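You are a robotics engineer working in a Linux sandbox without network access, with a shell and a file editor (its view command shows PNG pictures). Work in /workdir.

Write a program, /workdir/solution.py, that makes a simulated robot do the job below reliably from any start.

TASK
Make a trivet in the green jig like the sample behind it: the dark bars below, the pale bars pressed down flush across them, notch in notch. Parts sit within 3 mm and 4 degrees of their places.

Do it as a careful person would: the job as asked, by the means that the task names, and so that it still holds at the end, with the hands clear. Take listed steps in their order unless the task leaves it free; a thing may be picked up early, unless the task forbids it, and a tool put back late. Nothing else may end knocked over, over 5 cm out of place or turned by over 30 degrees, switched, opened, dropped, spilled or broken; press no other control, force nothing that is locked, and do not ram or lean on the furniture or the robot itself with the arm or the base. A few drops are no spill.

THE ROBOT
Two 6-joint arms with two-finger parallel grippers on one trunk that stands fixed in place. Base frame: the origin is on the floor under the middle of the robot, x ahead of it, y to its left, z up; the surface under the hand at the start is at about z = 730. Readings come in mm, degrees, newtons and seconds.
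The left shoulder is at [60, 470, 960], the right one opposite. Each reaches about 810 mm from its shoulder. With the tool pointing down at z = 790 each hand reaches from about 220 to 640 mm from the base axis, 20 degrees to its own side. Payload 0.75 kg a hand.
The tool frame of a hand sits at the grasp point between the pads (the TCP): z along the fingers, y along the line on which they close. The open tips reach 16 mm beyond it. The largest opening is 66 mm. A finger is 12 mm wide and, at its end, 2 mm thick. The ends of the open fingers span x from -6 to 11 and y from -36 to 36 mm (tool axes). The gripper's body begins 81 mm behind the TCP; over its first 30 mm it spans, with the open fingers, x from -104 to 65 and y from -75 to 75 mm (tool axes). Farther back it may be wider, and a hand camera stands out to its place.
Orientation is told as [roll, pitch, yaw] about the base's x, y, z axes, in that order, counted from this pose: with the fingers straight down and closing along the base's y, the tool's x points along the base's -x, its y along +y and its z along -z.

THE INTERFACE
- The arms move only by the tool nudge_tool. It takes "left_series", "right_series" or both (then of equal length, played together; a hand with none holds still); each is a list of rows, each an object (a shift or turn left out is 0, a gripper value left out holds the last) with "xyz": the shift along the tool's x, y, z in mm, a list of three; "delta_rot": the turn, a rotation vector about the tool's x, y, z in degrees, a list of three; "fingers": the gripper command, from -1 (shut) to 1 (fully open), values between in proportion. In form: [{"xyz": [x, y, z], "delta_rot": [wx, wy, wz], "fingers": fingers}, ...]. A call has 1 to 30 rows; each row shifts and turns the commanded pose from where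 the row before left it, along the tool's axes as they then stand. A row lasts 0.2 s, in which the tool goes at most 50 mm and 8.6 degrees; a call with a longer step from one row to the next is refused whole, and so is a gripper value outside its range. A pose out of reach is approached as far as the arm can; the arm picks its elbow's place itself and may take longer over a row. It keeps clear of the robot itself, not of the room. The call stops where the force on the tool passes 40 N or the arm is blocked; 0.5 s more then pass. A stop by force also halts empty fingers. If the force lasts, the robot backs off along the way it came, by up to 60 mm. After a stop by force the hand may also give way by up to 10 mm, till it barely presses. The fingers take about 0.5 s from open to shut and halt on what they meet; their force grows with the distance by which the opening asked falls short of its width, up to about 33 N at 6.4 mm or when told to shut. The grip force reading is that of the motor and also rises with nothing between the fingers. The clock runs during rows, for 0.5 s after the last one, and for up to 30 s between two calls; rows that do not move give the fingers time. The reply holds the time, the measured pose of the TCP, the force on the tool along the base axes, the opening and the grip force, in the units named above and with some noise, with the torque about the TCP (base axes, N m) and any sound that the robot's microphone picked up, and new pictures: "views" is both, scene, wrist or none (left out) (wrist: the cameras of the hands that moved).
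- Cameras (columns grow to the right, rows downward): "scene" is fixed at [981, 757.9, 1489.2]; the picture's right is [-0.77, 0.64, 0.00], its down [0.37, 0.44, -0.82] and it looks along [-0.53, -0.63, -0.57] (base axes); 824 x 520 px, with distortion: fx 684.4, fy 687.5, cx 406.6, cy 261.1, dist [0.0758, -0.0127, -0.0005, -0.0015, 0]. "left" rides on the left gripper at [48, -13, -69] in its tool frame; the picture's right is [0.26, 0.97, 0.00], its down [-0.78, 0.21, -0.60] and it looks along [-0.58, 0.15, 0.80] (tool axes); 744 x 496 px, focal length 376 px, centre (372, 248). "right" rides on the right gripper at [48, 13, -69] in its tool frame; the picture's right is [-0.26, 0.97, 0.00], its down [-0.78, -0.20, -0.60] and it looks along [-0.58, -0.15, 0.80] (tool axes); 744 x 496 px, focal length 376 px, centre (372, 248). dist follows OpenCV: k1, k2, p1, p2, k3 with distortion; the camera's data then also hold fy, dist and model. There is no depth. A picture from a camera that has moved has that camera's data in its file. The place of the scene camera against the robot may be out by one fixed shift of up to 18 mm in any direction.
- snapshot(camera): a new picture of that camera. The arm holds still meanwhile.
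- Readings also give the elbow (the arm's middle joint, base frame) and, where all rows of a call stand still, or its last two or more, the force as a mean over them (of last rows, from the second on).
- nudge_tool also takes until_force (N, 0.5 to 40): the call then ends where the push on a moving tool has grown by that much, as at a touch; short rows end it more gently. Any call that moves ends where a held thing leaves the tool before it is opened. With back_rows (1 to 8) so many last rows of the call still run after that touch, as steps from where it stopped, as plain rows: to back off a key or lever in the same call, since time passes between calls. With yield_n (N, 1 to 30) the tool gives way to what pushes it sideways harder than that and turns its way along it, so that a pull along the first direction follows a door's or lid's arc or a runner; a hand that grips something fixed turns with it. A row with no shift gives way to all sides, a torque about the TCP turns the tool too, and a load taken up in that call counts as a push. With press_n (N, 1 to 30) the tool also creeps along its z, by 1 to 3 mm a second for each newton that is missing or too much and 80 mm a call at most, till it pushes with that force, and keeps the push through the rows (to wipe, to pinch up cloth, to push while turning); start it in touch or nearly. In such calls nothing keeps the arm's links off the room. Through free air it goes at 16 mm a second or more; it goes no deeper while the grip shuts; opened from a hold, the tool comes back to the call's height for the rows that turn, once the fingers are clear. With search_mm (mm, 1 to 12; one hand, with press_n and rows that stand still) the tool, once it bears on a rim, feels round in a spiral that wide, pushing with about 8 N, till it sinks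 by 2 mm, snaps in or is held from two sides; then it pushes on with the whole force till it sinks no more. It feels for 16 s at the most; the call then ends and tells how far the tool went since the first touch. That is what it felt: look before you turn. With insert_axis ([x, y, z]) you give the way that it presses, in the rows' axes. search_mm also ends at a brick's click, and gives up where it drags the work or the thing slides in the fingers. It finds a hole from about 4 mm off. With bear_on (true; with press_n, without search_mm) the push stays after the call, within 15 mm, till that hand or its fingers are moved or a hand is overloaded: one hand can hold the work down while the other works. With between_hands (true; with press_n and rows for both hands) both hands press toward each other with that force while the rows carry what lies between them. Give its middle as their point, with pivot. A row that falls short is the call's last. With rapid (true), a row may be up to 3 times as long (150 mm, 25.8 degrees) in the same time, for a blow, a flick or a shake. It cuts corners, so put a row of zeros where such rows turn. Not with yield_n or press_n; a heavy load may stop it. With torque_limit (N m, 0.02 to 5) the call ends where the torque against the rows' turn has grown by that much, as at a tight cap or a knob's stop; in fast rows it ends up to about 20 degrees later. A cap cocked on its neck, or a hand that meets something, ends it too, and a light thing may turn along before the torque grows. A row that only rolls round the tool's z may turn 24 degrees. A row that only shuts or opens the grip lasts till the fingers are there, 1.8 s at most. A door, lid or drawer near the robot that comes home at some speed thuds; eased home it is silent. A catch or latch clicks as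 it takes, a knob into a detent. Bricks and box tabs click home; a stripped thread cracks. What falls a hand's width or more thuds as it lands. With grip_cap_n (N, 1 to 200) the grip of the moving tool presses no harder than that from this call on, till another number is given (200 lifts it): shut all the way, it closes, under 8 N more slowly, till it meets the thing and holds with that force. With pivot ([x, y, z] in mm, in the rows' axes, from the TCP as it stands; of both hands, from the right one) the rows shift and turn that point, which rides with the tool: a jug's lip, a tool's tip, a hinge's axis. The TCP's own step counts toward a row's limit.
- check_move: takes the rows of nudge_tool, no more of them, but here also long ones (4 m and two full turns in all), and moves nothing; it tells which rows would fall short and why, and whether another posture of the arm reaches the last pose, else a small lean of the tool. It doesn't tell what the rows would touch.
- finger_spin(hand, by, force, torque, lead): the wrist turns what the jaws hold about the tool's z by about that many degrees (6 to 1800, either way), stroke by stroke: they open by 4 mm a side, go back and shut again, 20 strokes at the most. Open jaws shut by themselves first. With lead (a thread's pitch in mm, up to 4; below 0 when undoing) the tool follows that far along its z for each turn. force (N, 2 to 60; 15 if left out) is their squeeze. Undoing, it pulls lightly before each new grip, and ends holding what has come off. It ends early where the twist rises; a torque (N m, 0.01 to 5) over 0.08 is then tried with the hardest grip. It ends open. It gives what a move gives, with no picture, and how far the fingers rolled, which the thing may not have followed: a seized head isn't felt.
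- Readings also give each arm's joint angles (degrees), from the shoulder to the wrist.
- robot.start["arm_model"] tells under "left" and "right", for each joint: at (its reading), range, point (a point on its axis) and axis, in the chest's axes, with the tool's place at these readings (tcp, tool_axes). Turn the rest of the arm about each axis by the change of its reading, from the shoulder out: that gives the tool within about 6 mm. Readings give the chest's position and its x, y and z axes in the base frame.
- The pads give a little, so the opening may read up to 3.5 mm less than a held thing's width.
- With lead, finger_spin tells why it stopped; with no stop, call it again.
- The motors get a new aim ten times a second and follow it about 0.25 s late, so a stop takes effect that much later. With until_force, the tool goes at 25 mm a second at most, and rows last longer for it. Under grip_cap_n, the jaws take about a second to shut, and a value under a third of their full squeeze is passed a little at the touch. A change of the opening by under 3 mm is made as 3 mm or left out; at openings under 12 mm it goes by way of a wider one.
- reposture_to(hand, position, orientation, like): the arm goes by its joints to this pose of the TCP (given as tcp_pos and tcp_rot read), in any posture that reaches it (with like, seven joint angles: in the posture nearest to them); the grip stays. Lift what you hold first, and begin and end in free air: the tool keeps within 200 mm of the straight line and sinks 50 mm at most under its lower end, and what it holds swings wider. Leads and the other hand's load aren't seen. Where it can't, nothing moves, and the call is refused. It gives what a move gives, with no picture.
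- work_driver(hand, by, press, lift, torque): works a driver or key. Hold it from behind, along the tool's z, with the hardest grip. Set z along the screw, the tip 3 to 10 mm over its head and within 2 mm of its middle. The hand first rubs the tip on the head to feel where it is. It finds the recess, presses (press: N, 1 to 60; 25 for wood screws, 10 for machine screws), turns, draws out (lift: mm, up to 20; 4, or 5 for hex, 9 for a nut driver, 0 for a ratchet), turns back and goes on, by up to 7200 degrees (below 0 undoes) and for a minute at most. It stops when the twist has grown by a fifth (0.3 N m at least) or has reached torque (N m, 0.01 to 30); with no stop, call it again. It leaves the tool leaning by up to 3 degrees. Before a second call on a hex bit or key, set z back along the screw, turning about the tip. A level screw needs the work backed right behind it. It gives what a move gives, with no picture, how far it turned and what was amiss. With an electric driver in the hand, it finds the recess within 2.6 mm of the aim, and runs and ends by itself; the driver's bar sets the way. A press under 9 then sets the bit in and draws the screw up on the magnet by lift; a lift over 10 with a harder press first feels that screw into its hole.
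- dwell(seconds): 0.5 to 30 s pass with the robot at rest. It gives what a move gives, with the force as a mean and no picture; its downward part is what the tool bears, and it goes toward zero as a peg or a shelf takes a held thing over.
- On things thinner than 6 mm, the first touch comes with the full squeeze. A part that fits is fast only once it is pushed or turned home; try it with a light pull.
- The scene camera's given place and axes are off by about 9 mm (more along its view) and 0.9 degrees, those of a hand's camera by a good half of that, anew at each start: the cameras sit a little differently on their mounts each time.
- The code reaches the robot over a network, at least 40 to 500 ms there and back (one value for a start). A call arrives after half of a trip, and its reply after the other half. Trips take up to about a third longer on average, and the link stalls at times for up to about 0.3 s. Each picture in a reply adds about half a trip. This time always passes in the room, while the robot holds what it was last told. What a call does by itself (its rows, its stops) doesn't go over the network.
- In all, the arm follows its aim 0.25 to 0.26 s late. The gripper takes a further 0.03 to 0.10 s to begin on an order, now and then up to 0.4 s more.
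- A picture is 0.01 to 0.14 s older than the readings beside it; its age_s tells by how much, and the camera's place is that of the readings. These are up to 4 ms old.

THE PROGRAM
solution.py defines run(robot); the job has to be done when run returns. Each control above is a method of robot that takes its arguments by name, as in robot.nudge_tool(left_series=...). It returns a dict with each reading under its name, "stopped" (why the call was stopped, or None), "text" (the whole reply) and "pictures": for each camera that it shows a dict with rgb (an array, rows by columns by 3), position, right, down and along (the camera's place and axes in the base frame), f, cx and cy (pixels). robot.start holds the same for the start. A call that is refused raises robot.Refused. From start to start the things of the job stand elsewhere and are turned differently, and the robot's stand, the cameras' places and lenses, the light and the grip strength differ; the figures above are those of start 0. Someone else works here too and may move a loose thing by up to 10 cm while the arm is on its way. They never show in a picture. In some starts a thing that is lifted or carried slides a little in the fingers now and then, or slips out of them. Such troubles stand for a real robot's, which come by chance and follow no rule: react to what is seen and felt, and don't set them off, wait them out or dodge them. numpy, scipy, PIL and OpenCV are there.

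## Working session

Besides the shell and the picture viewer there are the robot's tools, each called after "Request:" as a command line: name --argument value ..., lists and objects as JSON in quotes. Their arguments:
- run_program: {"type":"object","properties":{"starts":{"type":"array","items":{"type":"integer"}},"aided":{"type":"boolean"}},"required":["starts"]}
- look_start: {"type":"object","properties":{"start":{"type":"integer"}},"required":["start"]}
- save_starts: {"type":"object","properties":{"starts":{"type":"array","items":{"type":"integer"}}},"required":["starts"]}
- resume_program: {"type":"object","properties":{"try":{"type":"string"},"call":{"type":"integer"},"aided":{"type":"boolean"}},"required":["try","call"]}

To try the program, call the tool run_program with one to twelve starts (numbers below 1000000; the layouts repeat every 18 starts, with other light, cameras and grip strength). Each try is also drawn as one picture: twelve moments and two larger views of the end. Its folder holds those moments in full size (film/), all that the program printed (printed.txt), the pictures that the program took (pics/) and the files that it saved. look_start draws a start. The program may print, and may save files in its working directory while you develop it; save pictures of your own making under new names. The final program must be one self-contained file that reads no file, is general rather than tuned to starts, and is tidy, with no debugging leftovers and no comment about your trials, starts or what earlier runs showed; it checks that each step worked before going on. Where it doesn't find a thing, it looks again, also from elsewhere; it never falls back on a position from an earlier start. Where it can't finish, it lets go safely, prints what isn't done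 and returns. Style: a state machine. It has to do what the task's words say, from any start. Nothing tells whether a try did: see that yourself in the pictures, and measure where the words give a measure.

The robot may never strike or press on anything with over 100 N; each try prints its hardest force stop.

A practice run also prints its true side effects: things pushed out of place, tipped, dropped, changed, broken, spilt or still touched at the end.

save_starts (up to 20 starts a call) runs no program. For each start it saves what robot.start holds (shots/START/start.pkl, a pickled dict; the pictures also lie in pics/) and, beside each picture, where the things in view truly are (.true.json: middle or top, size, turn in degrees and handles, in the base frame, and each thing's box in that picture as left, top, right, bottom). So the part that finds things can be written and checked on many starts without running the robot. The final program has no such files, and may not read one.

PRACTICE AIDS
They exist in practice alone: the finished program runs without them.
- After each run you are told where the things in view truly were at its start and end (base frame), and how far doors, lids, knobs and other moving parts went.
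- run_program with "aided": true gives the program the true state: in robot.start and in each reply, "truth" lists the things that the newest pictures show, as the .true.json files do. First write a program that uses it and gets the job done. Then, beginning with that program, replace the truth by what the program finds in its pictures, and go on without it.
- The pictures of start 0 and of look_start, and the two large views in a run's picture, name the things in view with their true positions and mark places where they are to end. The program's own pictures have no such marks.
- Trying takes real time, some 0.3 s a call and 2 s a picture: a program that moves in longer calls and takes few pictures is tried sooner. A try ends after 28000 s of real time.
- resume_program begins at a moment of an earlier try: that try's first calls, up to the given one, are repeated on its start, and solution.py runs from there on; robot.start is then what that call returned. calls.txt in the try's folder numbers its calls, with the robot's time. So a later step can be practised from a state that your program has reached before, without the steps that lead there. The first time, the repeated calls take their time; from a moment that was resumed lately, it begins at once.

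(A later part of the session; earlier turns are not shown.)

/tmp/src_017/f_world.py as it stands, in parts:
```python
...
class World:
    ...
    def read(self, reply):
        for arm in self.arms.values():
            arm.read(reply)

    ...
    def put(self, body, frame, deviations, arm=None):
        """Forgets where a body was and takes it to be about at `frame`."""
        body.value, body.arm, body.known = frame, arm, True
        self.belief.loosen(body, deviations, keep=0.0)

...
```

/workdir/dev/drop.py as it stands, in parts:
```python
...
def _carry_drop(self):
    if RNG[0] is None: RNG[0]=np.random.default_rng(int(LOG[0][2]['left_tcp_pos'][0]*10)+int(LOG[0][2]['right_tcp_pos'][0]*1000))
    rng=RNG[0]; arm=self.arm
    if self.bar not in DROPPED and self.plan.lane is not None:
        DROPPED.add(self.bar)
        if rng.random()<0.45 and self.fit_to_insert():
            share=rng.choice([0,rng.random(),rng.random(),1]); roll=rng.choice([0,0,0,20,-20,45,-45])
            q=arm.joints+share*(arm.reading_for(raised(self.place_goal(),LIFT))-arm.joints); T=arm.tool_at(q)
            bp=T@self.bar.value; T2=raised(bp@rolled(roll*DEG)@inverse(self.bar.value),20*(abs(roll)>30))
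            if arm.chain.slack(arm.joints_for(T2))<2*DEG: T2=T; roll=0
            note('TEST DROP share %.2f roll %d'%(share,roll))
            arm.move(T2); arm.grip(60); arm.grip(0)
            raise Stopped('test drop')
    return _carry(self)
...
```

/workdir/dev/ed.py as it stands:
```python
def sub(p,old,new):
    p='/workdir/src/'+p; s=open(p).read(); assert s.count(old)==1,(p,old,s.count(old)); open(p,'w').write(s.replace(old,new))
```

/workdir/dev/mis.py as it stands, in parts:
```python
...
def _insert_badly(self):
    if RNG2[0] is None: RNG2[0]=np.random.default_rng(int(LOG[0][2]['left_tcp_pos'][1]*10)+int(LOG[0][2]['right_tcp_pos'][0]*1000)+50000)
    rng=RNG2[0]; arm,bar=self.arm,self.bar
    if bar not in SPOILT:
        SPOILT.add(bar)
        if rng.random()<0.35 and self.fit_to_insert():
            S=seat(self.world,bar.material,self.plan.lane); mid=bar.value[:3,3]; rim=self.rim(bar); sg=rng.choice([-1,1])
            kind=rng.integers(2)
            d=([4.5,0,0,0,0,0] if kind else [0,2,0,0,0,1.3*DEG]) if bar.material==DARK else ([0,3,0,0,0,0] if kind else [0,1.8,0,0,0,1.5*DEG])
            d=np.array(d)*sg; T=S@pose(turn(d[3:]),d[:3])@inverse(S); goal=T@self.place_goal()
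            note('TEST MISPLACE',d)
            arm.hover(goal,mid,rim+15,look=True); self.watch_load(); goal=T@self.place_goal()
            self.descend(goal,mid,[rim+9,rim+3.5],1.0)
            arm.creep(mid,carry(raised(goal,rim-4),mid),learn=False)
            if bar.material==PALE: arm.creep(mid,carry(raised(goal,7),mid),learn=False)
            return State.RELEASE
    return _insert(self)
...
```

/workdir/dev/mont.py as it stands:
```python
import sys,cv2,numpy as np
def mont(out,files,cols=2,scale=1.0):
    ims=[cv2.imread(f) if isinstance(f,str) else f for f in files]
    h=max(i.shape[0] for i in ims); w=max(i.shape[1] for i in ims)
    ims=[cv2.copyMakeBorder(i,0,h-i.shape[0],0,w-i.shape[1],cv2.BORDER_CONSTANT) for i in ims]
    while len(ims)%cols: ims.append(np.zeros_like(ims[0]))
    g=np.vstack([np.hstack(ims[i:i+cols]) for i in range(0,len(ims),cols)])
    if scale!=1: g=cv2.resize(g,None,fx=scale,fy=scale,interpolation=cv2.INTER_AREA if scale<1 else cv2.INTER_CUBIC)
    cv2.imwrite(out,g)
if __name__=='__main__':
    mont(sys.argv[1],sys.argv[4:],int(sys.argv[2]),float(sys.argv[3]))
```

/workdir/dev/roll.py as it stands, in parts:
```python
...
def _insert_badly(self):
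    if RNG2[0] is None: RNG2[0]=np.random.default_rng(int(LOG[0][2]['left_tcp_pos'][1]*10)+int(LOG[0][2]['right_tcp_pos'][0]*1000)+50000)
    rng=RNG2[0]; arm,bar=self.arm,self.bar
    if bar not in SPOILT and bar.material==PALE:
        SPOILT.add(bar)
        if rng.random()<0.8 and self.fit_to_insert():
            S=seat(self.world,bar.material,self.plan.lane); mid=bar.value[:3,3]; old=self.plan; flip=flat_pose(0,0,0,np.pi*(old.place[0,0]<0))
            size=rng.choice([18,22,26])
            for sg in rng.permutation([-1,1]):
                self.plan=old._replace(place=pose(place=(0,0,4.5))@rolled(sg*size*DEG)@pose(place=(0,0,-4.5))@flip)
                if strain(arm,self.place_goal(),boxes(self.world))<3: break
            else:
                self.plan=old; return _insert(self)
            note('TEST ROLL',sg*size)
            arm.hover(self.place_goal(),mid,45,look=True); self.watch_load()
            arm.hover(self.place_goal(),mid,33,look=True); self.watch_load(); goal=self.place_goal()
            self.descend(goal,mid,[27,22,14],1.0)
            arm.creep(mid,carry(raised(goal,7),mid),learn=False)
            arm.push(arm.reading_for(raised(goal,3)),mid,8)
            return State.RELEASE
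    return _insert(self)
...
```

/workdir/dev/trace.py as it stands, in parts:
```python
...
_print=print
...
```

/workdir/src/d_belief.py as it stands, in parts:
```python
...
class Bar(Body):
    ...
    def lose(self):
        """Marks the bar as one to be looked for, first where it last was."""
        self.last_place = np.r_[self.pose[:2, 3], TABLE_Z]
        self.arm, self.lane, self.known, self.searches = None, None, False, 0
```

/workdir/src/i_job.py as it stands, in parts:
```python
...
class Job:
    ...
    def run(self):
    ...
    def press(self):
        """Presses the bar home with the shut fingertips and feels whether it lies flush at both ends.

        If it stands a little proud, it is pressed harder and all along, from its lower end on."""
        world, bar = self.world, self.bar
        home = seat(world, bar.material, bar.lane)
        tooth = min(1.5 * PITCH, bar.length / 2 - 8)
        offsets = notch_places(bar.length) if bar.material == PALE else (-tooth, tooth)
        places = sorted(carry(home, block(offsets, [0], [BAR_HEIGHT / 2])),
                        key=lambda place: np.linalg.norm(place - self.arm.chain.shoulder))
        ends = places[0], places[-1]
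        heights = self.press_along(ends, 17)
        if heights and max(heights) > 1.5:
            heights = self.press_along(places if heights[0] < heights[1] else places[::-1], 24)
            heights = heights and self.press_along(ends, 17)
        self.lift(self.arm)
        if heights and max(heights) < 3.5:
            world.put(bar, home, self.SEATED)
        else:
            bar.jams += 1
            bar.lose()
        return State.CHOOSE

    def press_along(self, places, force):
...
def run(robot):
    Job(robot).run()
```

```bash
cd /workdir; cat > /tmp/e4.py <<'EOF'
from ed import sub
sub('i_job.py','''        if heights and max(heights) > 1.5:
''','''        if heights and max(heights) > 1.5 and min(heights) < 7:
''')
sub('i_job.py','''        if heights and max(heights) < 3.5:
            world.put(bar, home, self.SEATED)
        else:
            bar.jams += 1
            bar.lose()
''','''        if heights and max(heights) < 3.5:
            bar.jams = 0
            world.put(bar, home, self.SEATED)
        else:
            bar.jams += 1
            bar.lose()
''')
EOF
dev/py /tmp/e4.py; python3 - <<'EOF'
parts=[open(f'/workdir/dev/{n}.py').read() for n in ('roll','mis','drop')]
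parts[0]=parts[0].replace('rng.random()<0.8','rng.random()<0.6')
parts[2]=parts[2].replace('rng.random()<0.45','rng.random()<0.3')
open('/workdir/dev/mix.py','w').write('# ---- dev: one kind of sabotage a start\nKINDS=%r\n_run=run\ndef run(robot):\n    k=int(robot.start["left_tcp_pos"][0]/2+robot.start["right_tcp_pos"][1]/2)%%3\n    _print("sabotage",("roll","mis","drop")[k]); exec(KINDS[k],globals()); _run(robot)\n'%(parts,))
EOF
dev/mk dev/mix.py
```

```text
(no output)
```

Request:
run_program --starts '[135,136,137,138,139,140,141,142,143,146,161,179]'

```text
start 135: the program ran to its end; ended at 874 s after 451 calls; force stops 0; side effects: none; picture: runs/019_start135/film.png
truly, at the start (base frame, mm): long trivet bar middle [496.0, 116.0, 739.0], turned 3.0 degrees; medium trivet bar middle [486.0, 76.0, 739.0], turned 0.0 degrees; medium trivet bar middle [524.0, 201.0, 739.0], turned 20.0 degrees; short trivet bar middle [295.0, 124.0, 739.0], turned 108.0 degrees; short trivet bar middle [353.0, 110.0, 739.0], turned -86.0 degrees; long trivet bar middle [491.0, -293.0, 739.0], turned 7.0 degrees; medium trivet bar middle [565.0, -232.0, 739.0], turned 4.0 degrees; medium trivet bar middle [503.0, -371.0, 739.0], turned -4.0 degrees; short trivet bar middle [301.0, -245.0, 739.0], turned -90.0 degrees; short trivet bar middle [351.0, -304.0, 739.0], turned -96.0 degrees
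truly, at the end (base frame, mm): long trivet bar middle [469.0, -91.0, 751.0], turned 0.0 degrees; medium trivet bar middle [469.0, -53.0, 751.0], turned 0.0 degrees; medium trivet bar middle [469.0, -129.0, 751.0], turned 180.0 degrees; short trivet bar middle [469.0, -167.0, 751.0], turned 180.0 degrees; short trivet bar middle [469.0, -15.0, 751.0], turned 180.0 degrees; long trivet bar middle [470.0, -91.0, 751.0], turned 90.0 degrees; medium trivet bar middle [508.0, -91.0, 751.0], turned 90.0 degrees; medium trivet bar middle [432.0, -91.0, 751.0], turned 90.0 degrees; short trivet bar middle [394.0, -91.0, 751.0], turned -90.0 degrees; short trivet bar middle [545.0, -91.0, 751.0], turned 90.0 degrees; fondue fork middle [574.0, 560.0, 818.0], turned -90.0 degrees; tea light middle [560.0, 397.0, 738.0], turned -90.0 degrees; burner cup middle [560.0, 475.0, 739.0], turned -90.0 degrees; fondue fork middle [618.0, 560.0, 818.0], turned -90.0 degrees; fondue fork middle [662.0, 560.0, 818.0], turned -90.0 degrees; fork holder middle [640.0, 560.0, 773.0], turned 0.0 degrees
sabotage drop
setbacks 2 calls 452 clock 873.8 real 1231 cpu 91

start 136: the program ran to its end; ended at 625 s after 359 calls; force stops 1, the hardest at 40 N; side effects: none; picture: runs/019_start136/film.png
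truly, at the start (base frame, mm): long trivet bar middle [505.0, 225.0, 739.0], turned 0.0 degrees; medium trivet bar middle [493.0, 182.0, 739.0], turned -1.0 degrees; medium trivet bar middle [469.0, 262.0, 739.0], turned 1.0 degrees; short trivet bar middle [226.0, 242.0, 739.0], turned -93.0 degrees; short trivet bar middle [293.0, 225.0, 739.0], turned -69.0 degrees; long trivet bar middle [497.0, -180.0, 739.0], turned 0.0 degrees; medium trivet bar middle [467.0, -133.0, 739.0], turned 6.0 degrees; medium trivet bar middle [471.0, -283.0, 739.0], turned -6.0 degrees; short trivet bar middle [242.0, -156.0, 739.0], turned -81.0 degrees; short trivet bar middle [319.0, -183.0, 739.0], turned -118.0 degrees; sample trivet middle [690.0, 10.0, 739.0], turned -90.0 degrees
truly, at the end (base frame, mm): long trivet bar middle [420.0, 10.0, 751.0], turned 0.0 degrees; medium trivet bar middle [420.0, -28.0, 751.0], turned 0.0 degrees; medium trivet bar middle [420.0, 48.0, 751.0], turned 0.0 degrees; short trivet bar middle [420.0, -66.0, 751.0], turned 0.0 degrees; short trivet bar middle [420.0, 86.0, 751.0], turned 0.0 degrees; long trivet bar middle [420.0, 9.0, 751.0], turned 90.0 degrees; medium trivet bar middle [458.0, 9.0, 751.0], turned 90.0 degrees; medium trivet bar middle [382.0, 10.0, 751.0], turned 90.0 degrees; short trivet bar middle [495.0, 9.0, 751.0], turned -90.0 degrees; short trivet bar middle [344.0, 10.0, 751.0], turned -90.0 degrees; tea light middle [510.0, 497.0, 738.0], turned -90.0 degrees; burner cup middle [510.0, 575.0, 739.0], turned -90.0 degrees
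sabotage mis
setbacks 0 calls 360 clock 624.5 real 908 cpu 54

start 137: the program ran to its end; ended at 842 s after 392 calls; force stops 0; side effects: none; picture: runs/019_start137/film.png
truly, at the start (base frame, mm): long trivet bar middle [617.0, 163.0, 739.0], turned -7.0 degrees; medium trivet bar middle [579.0, 94.0, 739.0], turned 0.0 degrees; medium trivet bar middle [556.0, 255.0, 739.0], turned 15.0 degrees; short trivet bar middle [357.0, 189.0, 739.0], turned 71.0 degrees; short trivet bar middle [422.0, 168.0, 739.0], turned -88.0 degrees; long trivet bar middle [608.0, -255.0, 739.0], turned -3.0 degrees; medium trivet bar middle [576.0, -199.0, 739.0], turned 0.0 degrees; medium trivet bar middle [526.0, -340.0, 739.0], turned 0.0 degrees; short trivet bar middle [356.0, -245.0, 739.0], turned -93.0 degrees; short trivet bar middle [399.0, -296.0, 739.0], turned -93.0 degrees
truly, at the end (base frame, mm): long trivet bar middle [519.0, -41.0, 751.0], turned 0.0 degrees; medium trivet bar middle [519.0, -79.0, 751.0], turned 0.0 degrees; medium trivet bar middle [519.0, -3.0, 751.0], turned 0.0 degrees; short trivet bar middle [520.0, -117.0, 751.0], turned 0.0 degrees; short trivet bar middle [520.0, 36.0, 751.0], turned 0.0 degrees; long trivet bar middle [520.0, -41.0, 751.0], turned 90.0 degrees; medium trivet bar middle [558.0, -40.0, 751.0], turned 90.0 degrees; medium trivet bar middle [482.0, -41.0, 751.0], turned -90.0 degrees; short trivet bar middle [444.0, -40.0, 751.0], turned -90.0 degrees; short trivet bar middle [595.0, -41.0, 751.0], turned 90.0 degrees; tea light middle [610.0, 447.0, 738.0], turned -90.0 degrees; fondue fork middle [624.0, 610.0, 818.0], turned -90.0 degrees; burner cup middle [610.0, 525.0,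 739.0], turned -90.0 degrees; fondue fork middle [668.0, 610.0, 818.0], turned -90.0 degrees
sabotage roll
setbacks 0 calls 393 clock 841.4 real 1134 cpu 52

start 138: the program ran to its end; ended at 883 s after 444 calls; force stops 0; side effects: none; picture: runs/019_start138/film.png
truly, at the start (base frame, mm): long trivet bar middle [612.0, 155.0, 739.0], turned 0.0 degrees; medium trivet bar middle [588.0, 115.0, 739.0], turned 5.0 degrees; medium trivet bar middle [582.0, 190.0, 739.0], turned -4.0 degrees; short trivet bar middle [345.0, 197.0, 739.0], turned -105.0 degrees; short trivet bar middle [448.0, 220.0, 739.0], turned -99.0 degrees; long trivet bar middle [624.0, -250.0, 739.0], turned 6.0 degrees; medium trivet bar middle [582.0, -187.0, 739.0], turned 4.0 degrees; medium trivet bar middle [601.0, -326.0, 739.0], turned -8.0 degrees; short trivet bar middle [351.0, -178.0, 739.0], turned -99.0 degrees; short trivet bar middle [436.0, -286.0, 739.0], turned -71.0 degrees; tea light middle [610.0, 447.0, 738.0], turned -90.0 degrees
truly, at the end (base frame, mm): long trivet bar middle [520.0, -40.0, 751.0], turned 180.0 degrees; medium trivet bar middle [520.0, -2.0, 751.0], turned 0.0 degrees; medium trivet bar middle [520.0, -78.0, 751.0], turned 180.0 degrees; short trivet bar middle [520.0, 36.0, 751.0], turned -180.0 degrees; short trivet bar middle [520.0, -116.0, 751.0], turned 180.0 degrees; long trivet bar middle [520.0, -40.0, 751.0], turned 90.0 degrees; medium trivet bar middle [558.0, -40.0, 751.0], turned 90.0 degrees; medium trivet bar middle [482.0, -40.0, 751.0], turned -90.0 degrees; short trivet bar middle [444.0, -40.0, 751.0], turned -90.0 degrees; short trivet bar middle [595.0, -41.0, 751.0], turned 90.0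 degrees; tea light middle [610.0, 447.0, 738.0], turned -90.0 degrees; fondue fork middle [624.0, 610.0, 818.0], turned -90.0 degrees; burner cup middle [610.0, 525.0, 739.0], turned -90.0 degrees; fondue fork middle [668.0, 610.0, 818.0], turned -90.0 degrees
sabotage roll
setbacks 0 calls 445 clock 882.7 real 1219 cpu 65

start 139: the program ran to its end; ended at 829 s after 412 calls; force stops 0; side effects: none; picture: runs/019_start139/film.png
truly, at the start (base frame, mm): long trivet bar middle [527.0, 218.0, 739.0], turned 3.0 degrees; medium trivet bar middle [504.0, 177.0, 739.0], turned -3.0 degrees; medium trivet bar middle [433.0, 291.0, 739.0], turned 10.0 degrees; short trivet bar middle [256.0, 223.0, 739.0], turned -95.0 degrees; short trivet bar middle [304.0, 227.0, 739.0], turned -85.0 degrees; long trivet bar middle [494.0, -205.0, 739.0], turned 2.0 degrees; medium trivet bar middle [471.0, -125.0, 739.0], turned 0.0 degrees; medium trivet bar middle [505.0, -262.0, 739.0], turned -10.0 degrees; short trivet bar middle [260.0, -247.0, 739.0], turned -72.0 degrees; short trivet bar middle [358.0, -248.0, 739.0], turned -95.0 degrees
truly, at the end (base frame, mm): long trivet bar middle [420.0, 10.0, 751.0], turned 180.0 degrees; medium trivet bar middle [420.0, 48.0, 751.0], turned 0.0 degrees; medium trivet bar middle [419.0, -28.0, 751.0], turned 180.0 degrees; short trivet bar middle [419.0, -66.0, 751.0], turned 0.0 degrees; short trivet bar middle [420.0, 86.0, 751.0], turned 0.0 degrees; long trivet bar middle [419.0, 10.0, 751.0], turned 90.0 degrees; medium trivet bar middle [457.0, 10.0, 751.0], turned 90.0 degrees; medium trivet bar middle [382.0, 10.0, 751.0], turned 90.0 degrees; short trivet bar middle [495.0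, 9.0, 751.0], turned -90.0 degrees; short trivet bar middle [343.0, 10.0, 751.0], turned -90.0 degrees; tea light middle [510.0, 497.0, 738.0], turned -90.0 degrees; fondue fork middle [524.0, 660.0, 818.0], turned -90.0 degrees; burner cup middle [510.0, 575.0, 739.0], turned -90.0 degrees; fondue fork middle [568.0, 660.0, 818.0], turned -90.0 degrees; fondue fork middle [612.0, 660.0, 818.0], turned -90.0 degrees; fondue pot middle [670.0, 535.0, 765.0], turned 0.0 degrees
sabotage mis
setbacks 0 calls 413 clock 829.0 real 1118 cpu 56

start 140: the program ran to its end; ended at 3237 s after 1787 calls; force stops 1, the hardest at 40 N; side effects: none; picture: runs/019_start140/film.png
truly, at the start (base frame, mm): long trivet bar middle [512.0, 173.0, 739.0], turned 4.0 degrees; medium trivet bar middle [540.0, 117.0, 739.0], turned 0.0 degrees; medium trivet bar middle [489.0, 211.0, 739.0], turned 0.0 degrees; short trivet bar middle [308.0, 198.0, 739.0], turned -105.0 degrees; short trivet bar middle [366.0, 188.0, 739.0], turned -89.0 degrees; long trivet bar middle [544.0, -241.0, 739.0], turned 1.0 degrees; medium trivet bar middle [528.0, -201.0, 739.0], turned -3.0 degrees; medium trivet bar middle [509.0, -330.0, 739.0], turned 6.0 degrees; short trivet bar middle [319.0, -208.0, 739.0], turned -85.0 degrees; short trivet bar middle [368.0, -266.0, 739.0], turned -104.0 degrees
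truly, at the end (base frame, mm): long trivet bar middle [470.0, -41.0, 751.0], turned 0.0 degrees; medium trivet bar middle [470.0, -79.0, 751.0], turned 0.0 degrees; medium trivet bar middle [470.0, -3.0, 751.0], turned 0.0 degrees; short trivet bar middle [470.0, -117.0, 751.0], turned 180.0 degrees; short trivet bar middle [470.0, 34.0, 753.0], turned 0.0 degrees; long trivet bar middle [482.0, -189.0, 739.0], turned 1.0 degrees; medium trivet bar middle [534.0, -249.0, 739.0], turned 3.0 degrees; medium trivet bar middle [431.0, -41.0, 755.0], turned 90.0 degrees; short trivet bar middle [319.0, -208.0, 739.0], turned -85.0 degrees; short trivet bar middle [394.0, -41.0, 751.0], turned -90.0 degrees
sabotage drop
Not done: the dark 124 mm bar is not in its place.
Not done: the pale 124 mm bar is not in its place.
Not done: the pale 190 mm bar is not in its place.
Not done: the pale 218 mm bar is not in its place.
Not done: the pale 190 mm bar is not in its place.
setbacks 9 calls 1788 clock 3237.2 real 4679 cpu 276

start 141: the program ran to its end; ended at 769 s after 449 calls; force stops 0; side effects: none; picture: runs/019_start141/film.png
truly, at the start (base frame, mm): long trivet bar middle [506.0, 161.0, 739.0], turned 2.0 degrees; medium trivet bar middle [483.0, 104.0, 739.0], turned 0.0 degrees; medium trivet bar middle [554.0, 250.0, 739.0], turned 23.0 degrees; short trivet bar middle [320.0, 164.0, 739.0], turned -81.0 degrees; short trivet bar middle [360.0, 170.0, 739.0], turned -90.0 degrees; long trivet bar middle [535.0, -256.0, 739.0], turned 0.0 degrees; medium trivet bar middle [486.0, -201.0, 739.0], turned 14.0 degrees; medium trivet bar middle [547.0, -332.0, 739.0], turned -7.0 degrees; short trivet bar middle [310.0, -153.0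, 739.0], turned -75.0 degrees; short trivet bar middle [358.0, -293.0, 739.0], turned -96.0 degrees; tea light middle [560.0, 447.0, 738.0], turned -90.0 degrees
truly, at the end (base frame, mm): long trivet bar middle [469.0, -41.0, 751.0], turned 0.0 degrees; medium trivet bar middle [470.0, -3.0, 751.0], turned 0.0 degrees; medium trivet bar middle [469.0, -79.0, 751.0], turned 180.0 degrees; short trivet bar middle [470.0, 35.0, 751.0], turned 0.0 degrees; short trivet bar middle [469.0, -117.0, 751.0], turned 180.0 degrees; long trivet bar middle [470.0, -40.0, 751.0], turned 90.0 degrees; medium trivet bar middle [432.0, -40.0, 751.0], turned 90.0 degrees; medium trivet bar middle [507.0, -41.0, 751.0], turned 90.0 degrees; short trivet bar middle [394.0, -41.0, 751.0], turned -90.0 degrees; short trivet bar middle [545.0, -41.0, 751.0], turned -90.0 degrees; fondue fork middle [574.0, 610.0, 818.0], turned -90.0 degrees; tea light middle [560.0, 447.0, 738.0], turned -90.0 degrees; burner cup middle [560.0, 525.0, 739.0], turned -90.0 degrees; fork holder middle [640.0, 610.0, 773.0], turned 0.0 degrees
sabotage mis
setbacks 0 calls 450 clock 768.5 real 1079 cpu 67

start 142: the program ran to its end; ended at 878 s after 463 calls; force stops 0; side effects: none; picture: runs/019_start142/film.png
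truly, at the start (base frame, mm): long trivet bar middle [545.0, 163.0, 739.0], turned -3.0 degrees; medium trivet bar middle [568.0, 113.0, 739.0], turned 1.0 degrees; medium trivet bar middle [589.0, 237.0, 739.0], turned -24.0 degrees; short trivet bar middle [340.0, 194.0, 739.0], turned -99.0 degrees; short trivet bar middle [390.0, 161.0, 739.0], turned -96.0 degrees; long trivet bar middle [563.0, -240.0, 739.0], turned -2.0 degrees; medium trivet bar middle [556.0, -181.0, 739.0], turned -1.0 degrees; medium trivet bar middle [555.0, -319.0, 739.0], turned -13.0 degrees; short trivet bar middle [375.0, -232.0, 739.0], turned -95.0 degrees; short trivet bar middle [425.0, -280.0, 739.0], turned -96.0 degrees
truly, at the end (base frame, mm): long trivet bar middle [519.0, -41.0, 751.0], turned 0.0 degrees; medium trivet bar middle [519.0, -79.0, 751.0], turned 0.0 degrees; medium trivet bar middle [519.0, -3.0, 751.0], turned 0.0 degrees; short trivet bar middle [520.0, -117.0, 751.0], turned 180.0 degrees; short trivet bar middle [520.0, 35.0, 751.0], turned 0.0 degrees; long trivet bar middle [520.0, -41.0, 751.0], turned 90.0 degrees; medium trivet bar middle [558.0, -40.0, 751.0], turned -90.0 degrees; medium trivet bar middle [482.0, -40.0, 751.0], turned 90.0 degrees; short trivet bar middle [444.0, -40.0, 751.0], turned 90.0 degrees; short trivet bar middle [595.0, -41.0, 751.0], turned -90.0 degrees; tea light middle [610.0, 447.0, 738.0], turned -90.0 degrees; fondue fork middle [624.0, 610.0, 818.0], turned -90.0 degrees; burner cup middle [610.0, 525.0, 739.0], turned -90.0 degrees; fondue fork middle [668.0, 610.0, 818.0], turned -90.0 degrees
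sabotage drop
setbacks 4 calls 464 clock 877.6 real 1254 cpu 73

start 143: the program ran to its end; ended at 1305 s after 642 calls; force stops 0; side effects: none; picture: runs/019_start143/film.png
truly, at the start (base frame, mm): long trivet bar middle [597.0, 210.0, 739.0], turned 5.0 degrees; medium trivet bar middle [578.0, 171.0, 739.0], turned 0.0 degrees; medium trivet bar middle [602.0, 298.0, 739.0], turned 19.0 degrees; short trivet bar middle [351.0, 178.0, 739.0], turned -96.0 degrees; short trivet bar middle [404.0, 229.0, 739.0], turned -96.0 degrees; long trivet bar middle [578.0, -195.0, 739.0], turned 5.0 degrees; medium trivet bar middle [550.0, -134.0, 739.0], turned 0.0 degrees; medium trivet bar middle [563.0, -244.0, 739.0], turned -7.0 degrees; short trivet bar middle [323.0, -181.0, 739.0], turned -90.0 degrees; short trivet bar middle [385.0, -204.0, 739.0], turned -115.0 degrees; tea light middle [610.0, 497.0, 738.0], turned -90.0 degrees
truly, at the end (base frame, mm): long trivet bar middle [520.0, 10.0, 751.0], turned 0.0 degrees; medium trivet bar middle [520.0, 48.0, 751.0], turned 0.0 degrees; medium trivet bar middle [519.0, -28.0, 751.0], turned 0.0 degrees; short trivet bar middle [520.0, 86.0, 751.0], turned 0.0 degrees; short trivet bar middle [520.0, -66.0, 751.0], turned 0.0 degrees; long trivet bar middle [520.0, 10.0, 751.0], turned 90.0 degrees; medium trivet bar middle [557.0, 10.0, 751.0], turned 90.0 degrees; medium trivet bar middle [482.0, 10.0, 751.0], turned 90.0 degrees; short trivet bar middle [595.0, 10.0, 751.0], turned -90.0 degrees; short trivet bar middle [444.0, 10.0, 751.0], turned -90.0 degrees; tea light middle [610.0, 497.0, 738.0], turned -90.0 degrees; burner cup middle [610.0, 575.0, 739.0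], turned -90.0 degrees; fondue fork middle [624.0, 660.0, 818.0], turned -90.0 degrees
sabotage drop
setbacks 8 calls 643 clock 1305.1 real 1750 cpu 101

start 146: the program ran to its end; ended at 2730 s after 849 calls; force stops 3, the hardest at 40 N; side effects: none; picture: runs/019_start146/film.png
truly, at the start (base frame, mm): long trivet bar middle [607.0, 272.0, 739.0], turned 1.0 degrees; medium trivet bar middle [558.0, 227.0, 739.0], turned 1.0 degrees; medium trivet bar middle [536.0, 354.0, 739.0], turned -32.0 degrees; short trivet bar middle [377.0, 257.0, 739.0], turned -93.0 degrees; short trivet bar middle [422.0, 279.0, 739.0], turned -93.0 degrees; long trivet bar middle [561.0, -153.0, 739.0], turned -4.0 degrees; medium trivet bar middle [557.0, -101.0, 739.0], turned -8.0 degrees; medium trivet bar middle [605.0, -212.0, 739.0], turned -3.0 degrees; short trivet bar middle [336.0, -126.0, 739.0], turned -95.0 degrees; short trivet bar middle [397.0, -156.0, 739.0], turned -69.0 degrees
truly, at the end (base frame, mm): long trivet bar middle [520.0, 60.0, 751.0], turned 0.0 degrees; medium trivet bar middle [520.0, 22.0, 751.0], turned 0.0 degrees; medium trivet bar middle [520.0, 98.0, 751.0], turned 0.0 degrees; short trivet bar middle [520.0, 136.0, 751.0], turned 0.0 degrees; short trivet bar middle [520.0, -16.0, 751.0], turned -180.0 degrees; long trivet bar middle [519.0, 60.0, 751.0], turned 90.0 degrees; medium trivet bar middle [557.0, -101.0, 739.0], turned -8.0 degrees; medium trivet bar middle [482.0, 60.0, 751.0], turned 90.0 degrees; short trivet bar middle [444.0, 60.0, 751.0], turned -90.0 degrees; short trivet bar middle [596.0, 60.0, 751.0], turned -90.0 degrees; tea light middle [610.0, 547.0, 738.0], turned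 -90.0 degrees; burner cup middle [610.0, 625.0, 739.0], turned -90.0 degrees; fondue fork middle [624.0, 710.0, 818.0], turned -90.0 degrees
sabotage mis
Not done: the pale 190 mm bar is not in its place.
setbacks 13 calls 850 clock 2730.1 real 3816 cpu 604

start 161: the program ran to its end; ended at 805 s after 388 calls; force stops 0; side effects: none; picture: runs/019_start161/film.png
truly, at the start (base frame, mm): long trivet bar middle [597.0, 210.0, 739.0], turned 5.0 degrees; medium trivet bar middle [578.0, 171.0, 739.0], turned 0.0 degrees; medium trivet bar middle [602.0, 298.0, 739.0], turned 19.0 degrees; short trivet bar middle [351.0, 178.0, 739.0], turned -96.0 degrees; short trivet bar middle [404.0, 229.0, 739.0], turned -96.0 degrees; long trivet bar middle [578.0, -195.0, 739.0], turned 5.0 degrees; medium trivet bar middle [550.0, -134.0, 739.0], turned 0.0 degrees; medium trivet bar middle [563.0, -244.0, 739.0], turned -7.0 degrees; short trivet bar middle [323.0, -181.0, 739.0], turned -90.0 degrees; short trivet bar middle [385.0, -204.0, 739.0], turned -115.0 degrees
truly, at the end (base frame, mm): long trivet bar middle [520.0, 10.0, 751.0], turned 0.0 degrees; medium trivet bar middle [520.0, 48.0, 751.0], turned 0.0 degrees; medium trivet bar middle [520.0, -28.0, 751.0], turned 0.0 degrees; short trivet bar middle [520.0, 86.0, 751.0], turned 0.0 degrees; short trivet bar middle [520.0, -66.0, 751.0], turned 0.0 degrees; long trivet bar middle [520.0, 10.0, 751.0], turned 90.0 degrees; medium trivet bar middle [558.0, 10.0, 751.0], turned 90.0 degrees; medium trivet bar middle [482.0, 10.0, 751.0], turned 90.0 degrees; short trivet bar middle [596.0, 9.0, 751.0], turned -90.0 degrees; short trivet bar middle [444.0, 10.0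, 751.0], turned 90.0 degrees; tea light middle [610.0, 497.0, 738.0], turned -90.0 degrees; burner cup middle [610.0, 575.0, 739.0], turned -90.0 degrees; fondue fork middle [624.0, 660.0, 818.0], turned -90.0 degrees
sabotage roll
setbacks 0 calls 389 clock 804.9 real 1107 cpu 55

start 179: the program ran to its end; ended at 926 s after 428 calls; force stops 0; side effects: none; picture: runs/019_start179/film.png
truly, at the start (base frame, mm): long trivet bar middle [597.0, 210.0, 739.0], turned 5.0 degrees; medium trivet bar middle [578.0, 171.0, 739.0], turned 0.0 degrees; medium trivet bar middle [602.0, 298.0, 739.0], turned 19.0 degrees; short trivet bar middle [351.0, 178.0, 739.0], turned -96.0 degrees; short trivet bar middle [404.0, 229.0, 739.0], turned -96.0 degrees; long trivet bar middle [578.0, -195.0, 739.0], turned 5.0 degrees; medium trivet bar middle [550.0, -134.0, 739.0], turned 0.0 degrees; medium trivet bar middle [563.0, -244.0, 739.0], turned -7.0 degrees; short trivet bar middle [323.0, -181.0, 739.0], turned -90.0 degrees; short trivet bar middle [385.0, -204.0, 739.0], turned -115.0 degrees
truly, at the end (base frame, mm): long trivet bar middle [520.0, 10.0, 751.0], turned 0.0 degrees; medium trivet bar middle [520.0, 48.0, 751.0], turned 0.0 degrees; medium trivet bar middle [520.0, -28.0, 751.0], turned 0.0 degrees; short trivet bar middle [520.0, 86.0, 751.0], turned 0.0 degrees; short trivet bar middle [520.0, -66.0, 751.0], turned 0.0 degrees; long trivet bar middle [520.0, 10.0, 751.0], turned 90.0 degrees; medium trivet bar middle [558.0, 10.0, 751.0], turned 90.0 degrees; medium trivet bar middle [482.0, 10.0, 751.0], turned 90.0 degrees; short trivet bar middle [595.0, 10.0, 751.0], turned -90.0 degrees; short trivet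 bar middle [444.0, 10.0, 751.0], turned 90.0 degrees; tea light middle [610.0, 497.0, 738.0], turned -90.0 degrees; burner cup middle [610.0, 575.0, 739.0], turned -90.0 degrees; fondue fork middle [624.0, 660.0, 818.0], turned -90.0 degrees
sabotage roll
setbacks 0 calls 429 clock 925.8 real 1250 cpu 60
```

```bash
cd /workdir; grep -E "^#|Setback|examined|press_on|inspect [\[(]|straighten|TEST|!call|verify v|search #" runs/019_start146/trace.txt | sed -n '/pale/,$p' | cut -c1-150 | grep -v "press_on.* h -\?0\.[0-9]$" | head -90
```

```text
#172 t=300 left pale 124 mm bar [ 338.5 -124.8  739. ] -> 0 cost 1.4 tilt -14 off -17 roll 8 lean 0
TEST MISPLACE [0.  1.8 0.  0.  0.  0. ]
   inspect [3.9 5. ] [35. -0. 90.] -> STRAIGHTEN
   straighten #199 -> RELEASE
   inspect [0.7 0.4] [ 1. -0. 90.] -> PRESS
#213 t=360 right pale 190 mm bar [560.  -98.8 739. ] -> 1 cost 3.2 tilt 24 off 53 roll 0 lean 0
   !call 222 stopped in row 2 (right hand): the force on the tool passed its limit at 40 N (the readings are from after the stop); the commanded pose 
Setback in GRASP: stopped in row 2 (right hand): the force on the tool passed its limit at 40 N (the readings are from after the stop); the commanded 
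   examined False [560.  -98.6 738.6] [179.   0. 173.]
   examined False [558.1 -98.4 740.5] [ -2.   5. 173.]
   search #263 -> CHOOSE
#263 t=576 right pale 190 mm bar [ 608.5 -209.9  739. ] -> 1 cost 3.2 tilt 24 off 53 roll 0 lean 0
Setback in GRASP: the fingers did not get down beside the bar
   examined False [557.6 -98.6 754.7] [180.   1. 172.]
   examined False [558.  -98.7 755.3] [180.   1. 172.]
   examined True [ 609.  -210.2  737.7] [  2.   0. 178.]
   examined False [ 609.7 -210.3  738.3] [  1.  -0. 178.]
   examined False [559.5 -99.1 738.8] [ -0.   1. 172.]
   search #324 -> CHOOSE
#324 t=857 right pale 190 mm bar [ 608.5 -210.6  739. ] -> 1 cost 3.6 tilt -24 off -54 roll 0 lean 0
TEST MISPLACE [0.  1.8 0.  0.  0.  0. ]
   inspect [ 1.6 10.9] [ 1. -1. 90.] -> PRESS
   press_on right lean 18 p190 force 17 h 21.0
   examined True [483.9  53.7 760.4] [ 3. -0. 90.]
   examined True [483.6  53.7 760.6] [ 1. -0. 90.]
   search #362 -> CHOOSE
#362 t=942 left pale 190 mm bar [483.6  53.7 760.6] -> 1 cost 1.2 tilt -14 off -17 roll 0 lean 0
   inspect [ 0.1 -0. ] [ 0. -0. 90.] -> PRESS
#396 t=993 left pale 190 mm bar [484.   53.7 760.2] -> 3 cost 1.7 tilt 24 off 15 roll 0 lean 0
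Setback in GRASP: the fingers did not close on the bar
   examined True [559.8 -99.2 738.5] [ -1.   0. 172.]
   search #410 -> CHOOSE
#410 t=1051 right pale 218 mm bar [ 563.6 -152.   739. ] -> [360.  48.] cost 5.1 tilt -0 off -20 roll 0 lean 0
Setback in GRASP: the fingers did not get down beside the bar
   examined True [ 565.8 -151.7  752.6] [ -0.   1. 176.]
   search #425 -> CHOOSE
#425 t=1085 right pale 218 mm bar [ 565.8 -151.7  752.6] -> [360.  48.] cost 5.3 tilt -0 off 18 roll 0 lean 0
   examined True [ 564.7 -152.5  733.5] [  3.   1. 176.]
   search #429 -> CHOOSE
#429 t=1109 right pale 218 mm bar [ 564.7 -152.5  733.5] -> [360.  48.] cost 5.4 tilt 14 off -22 roll 0 lean 0
   !call 436 stopped in row 2 (right hand): the force on the tool passed its limit at 40 N (the readings are from after the stop); the commanded pose 
Setback in GRASP: stopped in row 2 (right hand): the force on the tool passed its limit at 40 N (the readings are from after the stop); the commanded 
   examined False [ 560.6 -150.4  750. ] [ 10.   1. 176.]
   examined False [ 563.4 -151.8  740.9] [ -2.   1. 176.]
   search #477 -> CHOOSE
#477 t=1331 left pale 124 mm bar [ 399.7 -154.9  739. ] -> 4 cost 6.3 tilt 32 off 51 roll 0 lean 0
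   inspect [0.5 2.2] [-0. -0. 90.] -> PRESS
#511 t=1391 right pale 190 mm bar [562.2 -99.6 739. ] -> [348. -36.] cost 7.0 tilt -14 off -17 roll 0 lean 0
Setback in GRASP: the fingers did not get down beside the bar
   examined True [ 565.  -100.4  735.4] [  0.   2. 173.]
   examined False [ 571.2 -101.   732.8] [-176.    0.  173.]
   examined False [ 563.3 -152.2  739.6] [ -1.   0. 176.]
   examined False [ 565.9 -151.3  752.4] [  8.   0. 176.]
   search #568 -> CHOOSE
#568 t=1659 right pale 190 mm bar [ 564.  -100.2  736.7] -> [ 372. -108.] cost 7.1 tilt 14 off 16 roll 0 lean 0
Setback in GRASP: the fingers did not get down beside the bar
   !call 579 stopped in row 1 (right hand): the force on the tool passed its limit at 40 N (the readings are from after the stop); the commanded pose 
Setback in RECOVER: stopped in row 1 (right hand): the force on the tool passed its limit at 40 N (the readings are from after the stop); the commande
   examined False [559.7 -99.2 738.2] [  0.  -1. 172.]
   examined True [ 564.5 -152.   744.7] [  2.   1. 176.]
   examined True [558.7 -99.5 743. ] [ -2.   1. 172.]
   search #595 -> CHOOSE
#595 t=1786 right pale 218 mm bar [ 564.6 -152.   744. ] -> [348. -36.] cost 5.5 tilt -14 off -17 roll 0 lean 0
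   inspect ('table', True) [  0.   0. -89.] -> CHOOSE
#616 t=1823 right pale 190 mm bar [558.7 -99.5 742.9] -> [ 480. -144.] cost 10.5 tilt -0 off -20 roll 8 lean 0
Setback in GRASP: the fingers did not get down beside the bar
   examined False [558.4 -97.3 751.9] [ -9.   1. 172.]
   examined False [555.7 -96.7 749.4] [ 21.  -0. 173.]
   search #667 -> CHOOSE
#667 t=2043 left pale 218 mm bar [346.5 -37.3 739. ] -> 2 cost 0.8 tilt -14 off -17 roll 0 lean 0
   inspect [0.3 1. ] [ 0. -0. 90.] -> PRESS
   examined False [560.1 -98.  735.6] [-26.   1. 173.]
   examined False [556.9 -95.7 747.3] [103.   0. 172.]
   search #741 -> CHOOSE
   examined True [559.4 -99.  738.7] [ -0.  -1. 172.]
   search #746 -> CHOOSE
#746 t=2324 right pale 190 mm bar [559.7 -98.9 739. ] -> [ 372. -108.] cost 7.4 tilt 14 off -22 roll -8 lean 0
Setback in GRASP: the fingers did not get down beside the bar
   examined True [559.8 -99.1 738.6] [  0.  -0. 172.]
   search #762 -> CHOOSE
#762 t=2375 right pale 190 mm bar [559.8 -98.9 739. ] -> [ 396. -132.] cost 7.6 tilt 24 off -23 roll 0 lean 0
Setback in GRASP: the fingers did not get down beside the bar
   examined False [560.1 -97.8 735.2] [-27.   1. 172.]
   examined False [557.  -98.5 740.3] [ -2.   7. 172.]
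   search #811 -> CHOOSE
   examined True [559.8 -99.  738.7] [  0.  -1. 172.]
   search #816 -> CHOOSE
#816 t=2619 right pale 190 mm bar [560.1 -99.  739. ] -> [ 396. -132.] cost 7.9 tilt 24 off 15 roll 0 lean 0
Setback in GRASP: the fingers did not get down beside the bar
   examined True [559.7 -99.1 738.7] [  0.  -0. 172.]
```

```bash
cd /workdir; awk '/^#213/,/find v/' runs/019_start146/trace.txt | cut -c1-160; awk '/^#263/,/find v/' runs/019_start146/trace.txt | cut -c1-160;  awk '/^#762/,/find v/' runs/019_start146/trace.txt | cut -c1-160; grep "^#" runs/019_start146/trace.txt | head -7 | cut -c1-150; head -14 runs/019_start146/trace.txt | cut -c1-200
```

```text
#213 t=360 right pale 190 mm bar [560.  -98.8 739. ] -> 1 cost 3.2 tilt 24 off 53 roll 0 lean 0
   fit v50 approach n=2 0.98  bar [ 0.1 -0.1  0. ] [-0. -0. -0.] tool [-6.2  6.9  2.7] op 50.0
     hover #216 [-1.9 -1.8 32.2]
   fit v51 approach n=2 0.96  bar [ 0.1 -0.   0. ] [0. 0. 0.] tool [-3.   1.   0.8] op 50.0
     creep #217 [ 1.3  1.7 14. ]
     creep #218 [0.5 1.8 5.8]
     creep #219 [-0.7 -0.4  5.9]
     creep #220 [-1.1 -0.6  5.8]
     creep #221 [-1.5 -0.9  5.4]
   !call 222 stopped in row 2 (right hand): the force on the tool passed its limit at 40 N (the readings are from after the stop); the commanded pose is now the
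   stopped in drive stopped in row 2 (right hand): the force on the tool passed its limit at 40 N (the readings are from after the stop); the commanded pose is 
   stopped in creep stopped in row 2 (right hand): the force on the tool passed its limit at 40 N (the readings are from after the stop); the commanded pose is 
   stopped in grasp stopped in row 2 (right hand): the force on the tool passed its limit at 40 N (the readings are from after the stop); the commanded pose is 
Setback in GRASP: stopped in row 2 (right hand): the force on the tool passed its limit at 40 N (the readings are from after the stop); the commanded pose is no
   recover #224 -> CHOOSE
   find v52 right []
#263 t=576 right pale 190 mm bar [ 608.5 -209.9  739. ] -> 1 cost 3.2 tilt 24 off 53 roll 0 lean 0
   fit v91 approach n=2 0.98  bar [ 0.2 -0.4  0. ] [ 0.  -0.  -0.1] tool [-2.7  2.7  1.7] op 50.0
     hover #266 [-3.4 -3.4 32.6]
   fit v92 approach n=2 0.94  bar [ 0.2 -0.1  0. ] [ 0. -0. -0.] tool [-2.4  0.9  0.5] op 50.0
     creep #267 [-0.6  0.7 15.4]
     creep #268 [0.3 1.1 6.5]
     creep #269 [-1.3 -0.7  6.2]
     creep #270 [-1.9 -0.8  6. ]
     creep #271 [-2.2 -0.9  5.9]
     creep #272 [-2.3 -0.8  5.8]
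     creep #273 [-2.3 -0.6  5.8]
   stopped in grasp the fingers did not get down beside the bar
Setback in GRASP: the fingers did not get down beside the bar
   recover #275 -> CHOOSE
   find v93 right []
#762 t=2375 right pale 190 mm bar [559.8 -98.9 739. ] -> [ 396. -132.] cost 7.6 tilt 24 off -23 roll 0 lean 0
   fit v396 approach n=2 0.83  bar [-1.2 -0.7  0. ] [-0.   0.  -0.2] tool [-1.2  2.4  0.4] op 50.0
     hover #764 [-2.9 -1.2 36.2]
   fit v397 approach n=2 0.96  bar [ 0.1 -0.1  0. ] [0. 0. 0.] tool [-1.5  1.1  0.6] op 50.0
     creep #765 [-0.8  1.5 14.9]
     creep #766 [ 0.1 -0.4  5.6]
     creep #767 [-0.2 -1.   5.5]
     creep #768 [-0.4 -1.1  5.5]
     creep #769 [-0.7 -1.1  5.4]
     creep #770 [-0.9 -1.3  5.3]
     creep #771 [-1.3 -1.7  5.1]
   stopped in grasp the fingers did not get down beside the bar
Setback in GRASP: the fingers did not get down beside the bar
   recover #773 -> CHOOSE
   find v398 right []
#14 t=0 left dark 190 mm bar [539.6 357.9 739. ] -> 3 cost 0.1 tilt -0 off -20 roll 0 lean 0
#45 t=108 left dark 124 mm bar [378.9 262.8 739. ] -> 4 cost 0.1 tilt -0 off -20 roll 0 lean 0
#73 t=152 left dark 218 mm bar [609.7 275.3 739. ] -> 2 cost 0.8 tilt -14 off -17 roll 0 lean 0
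#107 t=200 left dark 190 mm bar [559.9 229.5 739. ] -> 1 cost 1.7 tilt 24 off 14 roll 0 lean 0
#141 t=252 left dark 124 mm bar [423.7 281.5 739. ] -> 0 cost 3.1 tilt 24 off 51 roll 0 lean 0
#172 t=300 left pale 124 mm bar [ 338.5 -124.8  739. ] -> 0 cost 1.4 tilt -14 off -17 roll 8 lean 0
#213 t=360 right pale 190 mm bar [560.  -98.8 739. ] -> 1 cost 3.2 tilt 24 off 53 roll 0 lean 0
   find v1 right [('d124', [385.0, 265.0, 739.0]), ('p190', [609.0, -209.0, 739.0])]
   find v2 right [('p218', [562.0, -150.0, 739.0]), ('p190', [558.0, -97.0, 739.0])]
   find v3 right [('d218', [614.0, 277.0, 739.0]), ('d124', [596.0, 231.0, 739.0])]
   find v4 right [('p124', [340.0, -119.0, 739.0])]
   find v5 left [('d190', [568.0, 228.0, 739.0])]
   find v6 left [('d190', [543.0, 358.0, 739.0])]
   find v7 left []
   find v8 left [('d124', [424.0, 282.0, 739.0])]
jig [522.5  63.8 742. ] t 53.7
   find v9 scene [('p124', [400.0, -155.0, 739.0])]
   search #14 -> CHOOSE
#14 t=0 left dark 190 mm bar [539.6 357.9 739. ] -> 3 cost 0.1 tilt -0 off -20 roll 0 lean 0
   fit v10 approach n=2 0.94  bar [-1.8  0.   0. ] [0.  0.  0.2] tool [ 1.3 -0.2  0.9] op 50.0
     hover #16 [-2.4 -0.7 31.7]
```

```bash
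cd /workdir; dev/py dev/mont.py pics/m146.png 2 0.9 runs/019_start146/v001_find.jpg runs/019_start146/v004_find.jpg runs/019_start146/v051_approach.jpg runs/019_start146/v397_approach.jpg
```

```text
(no output)
```

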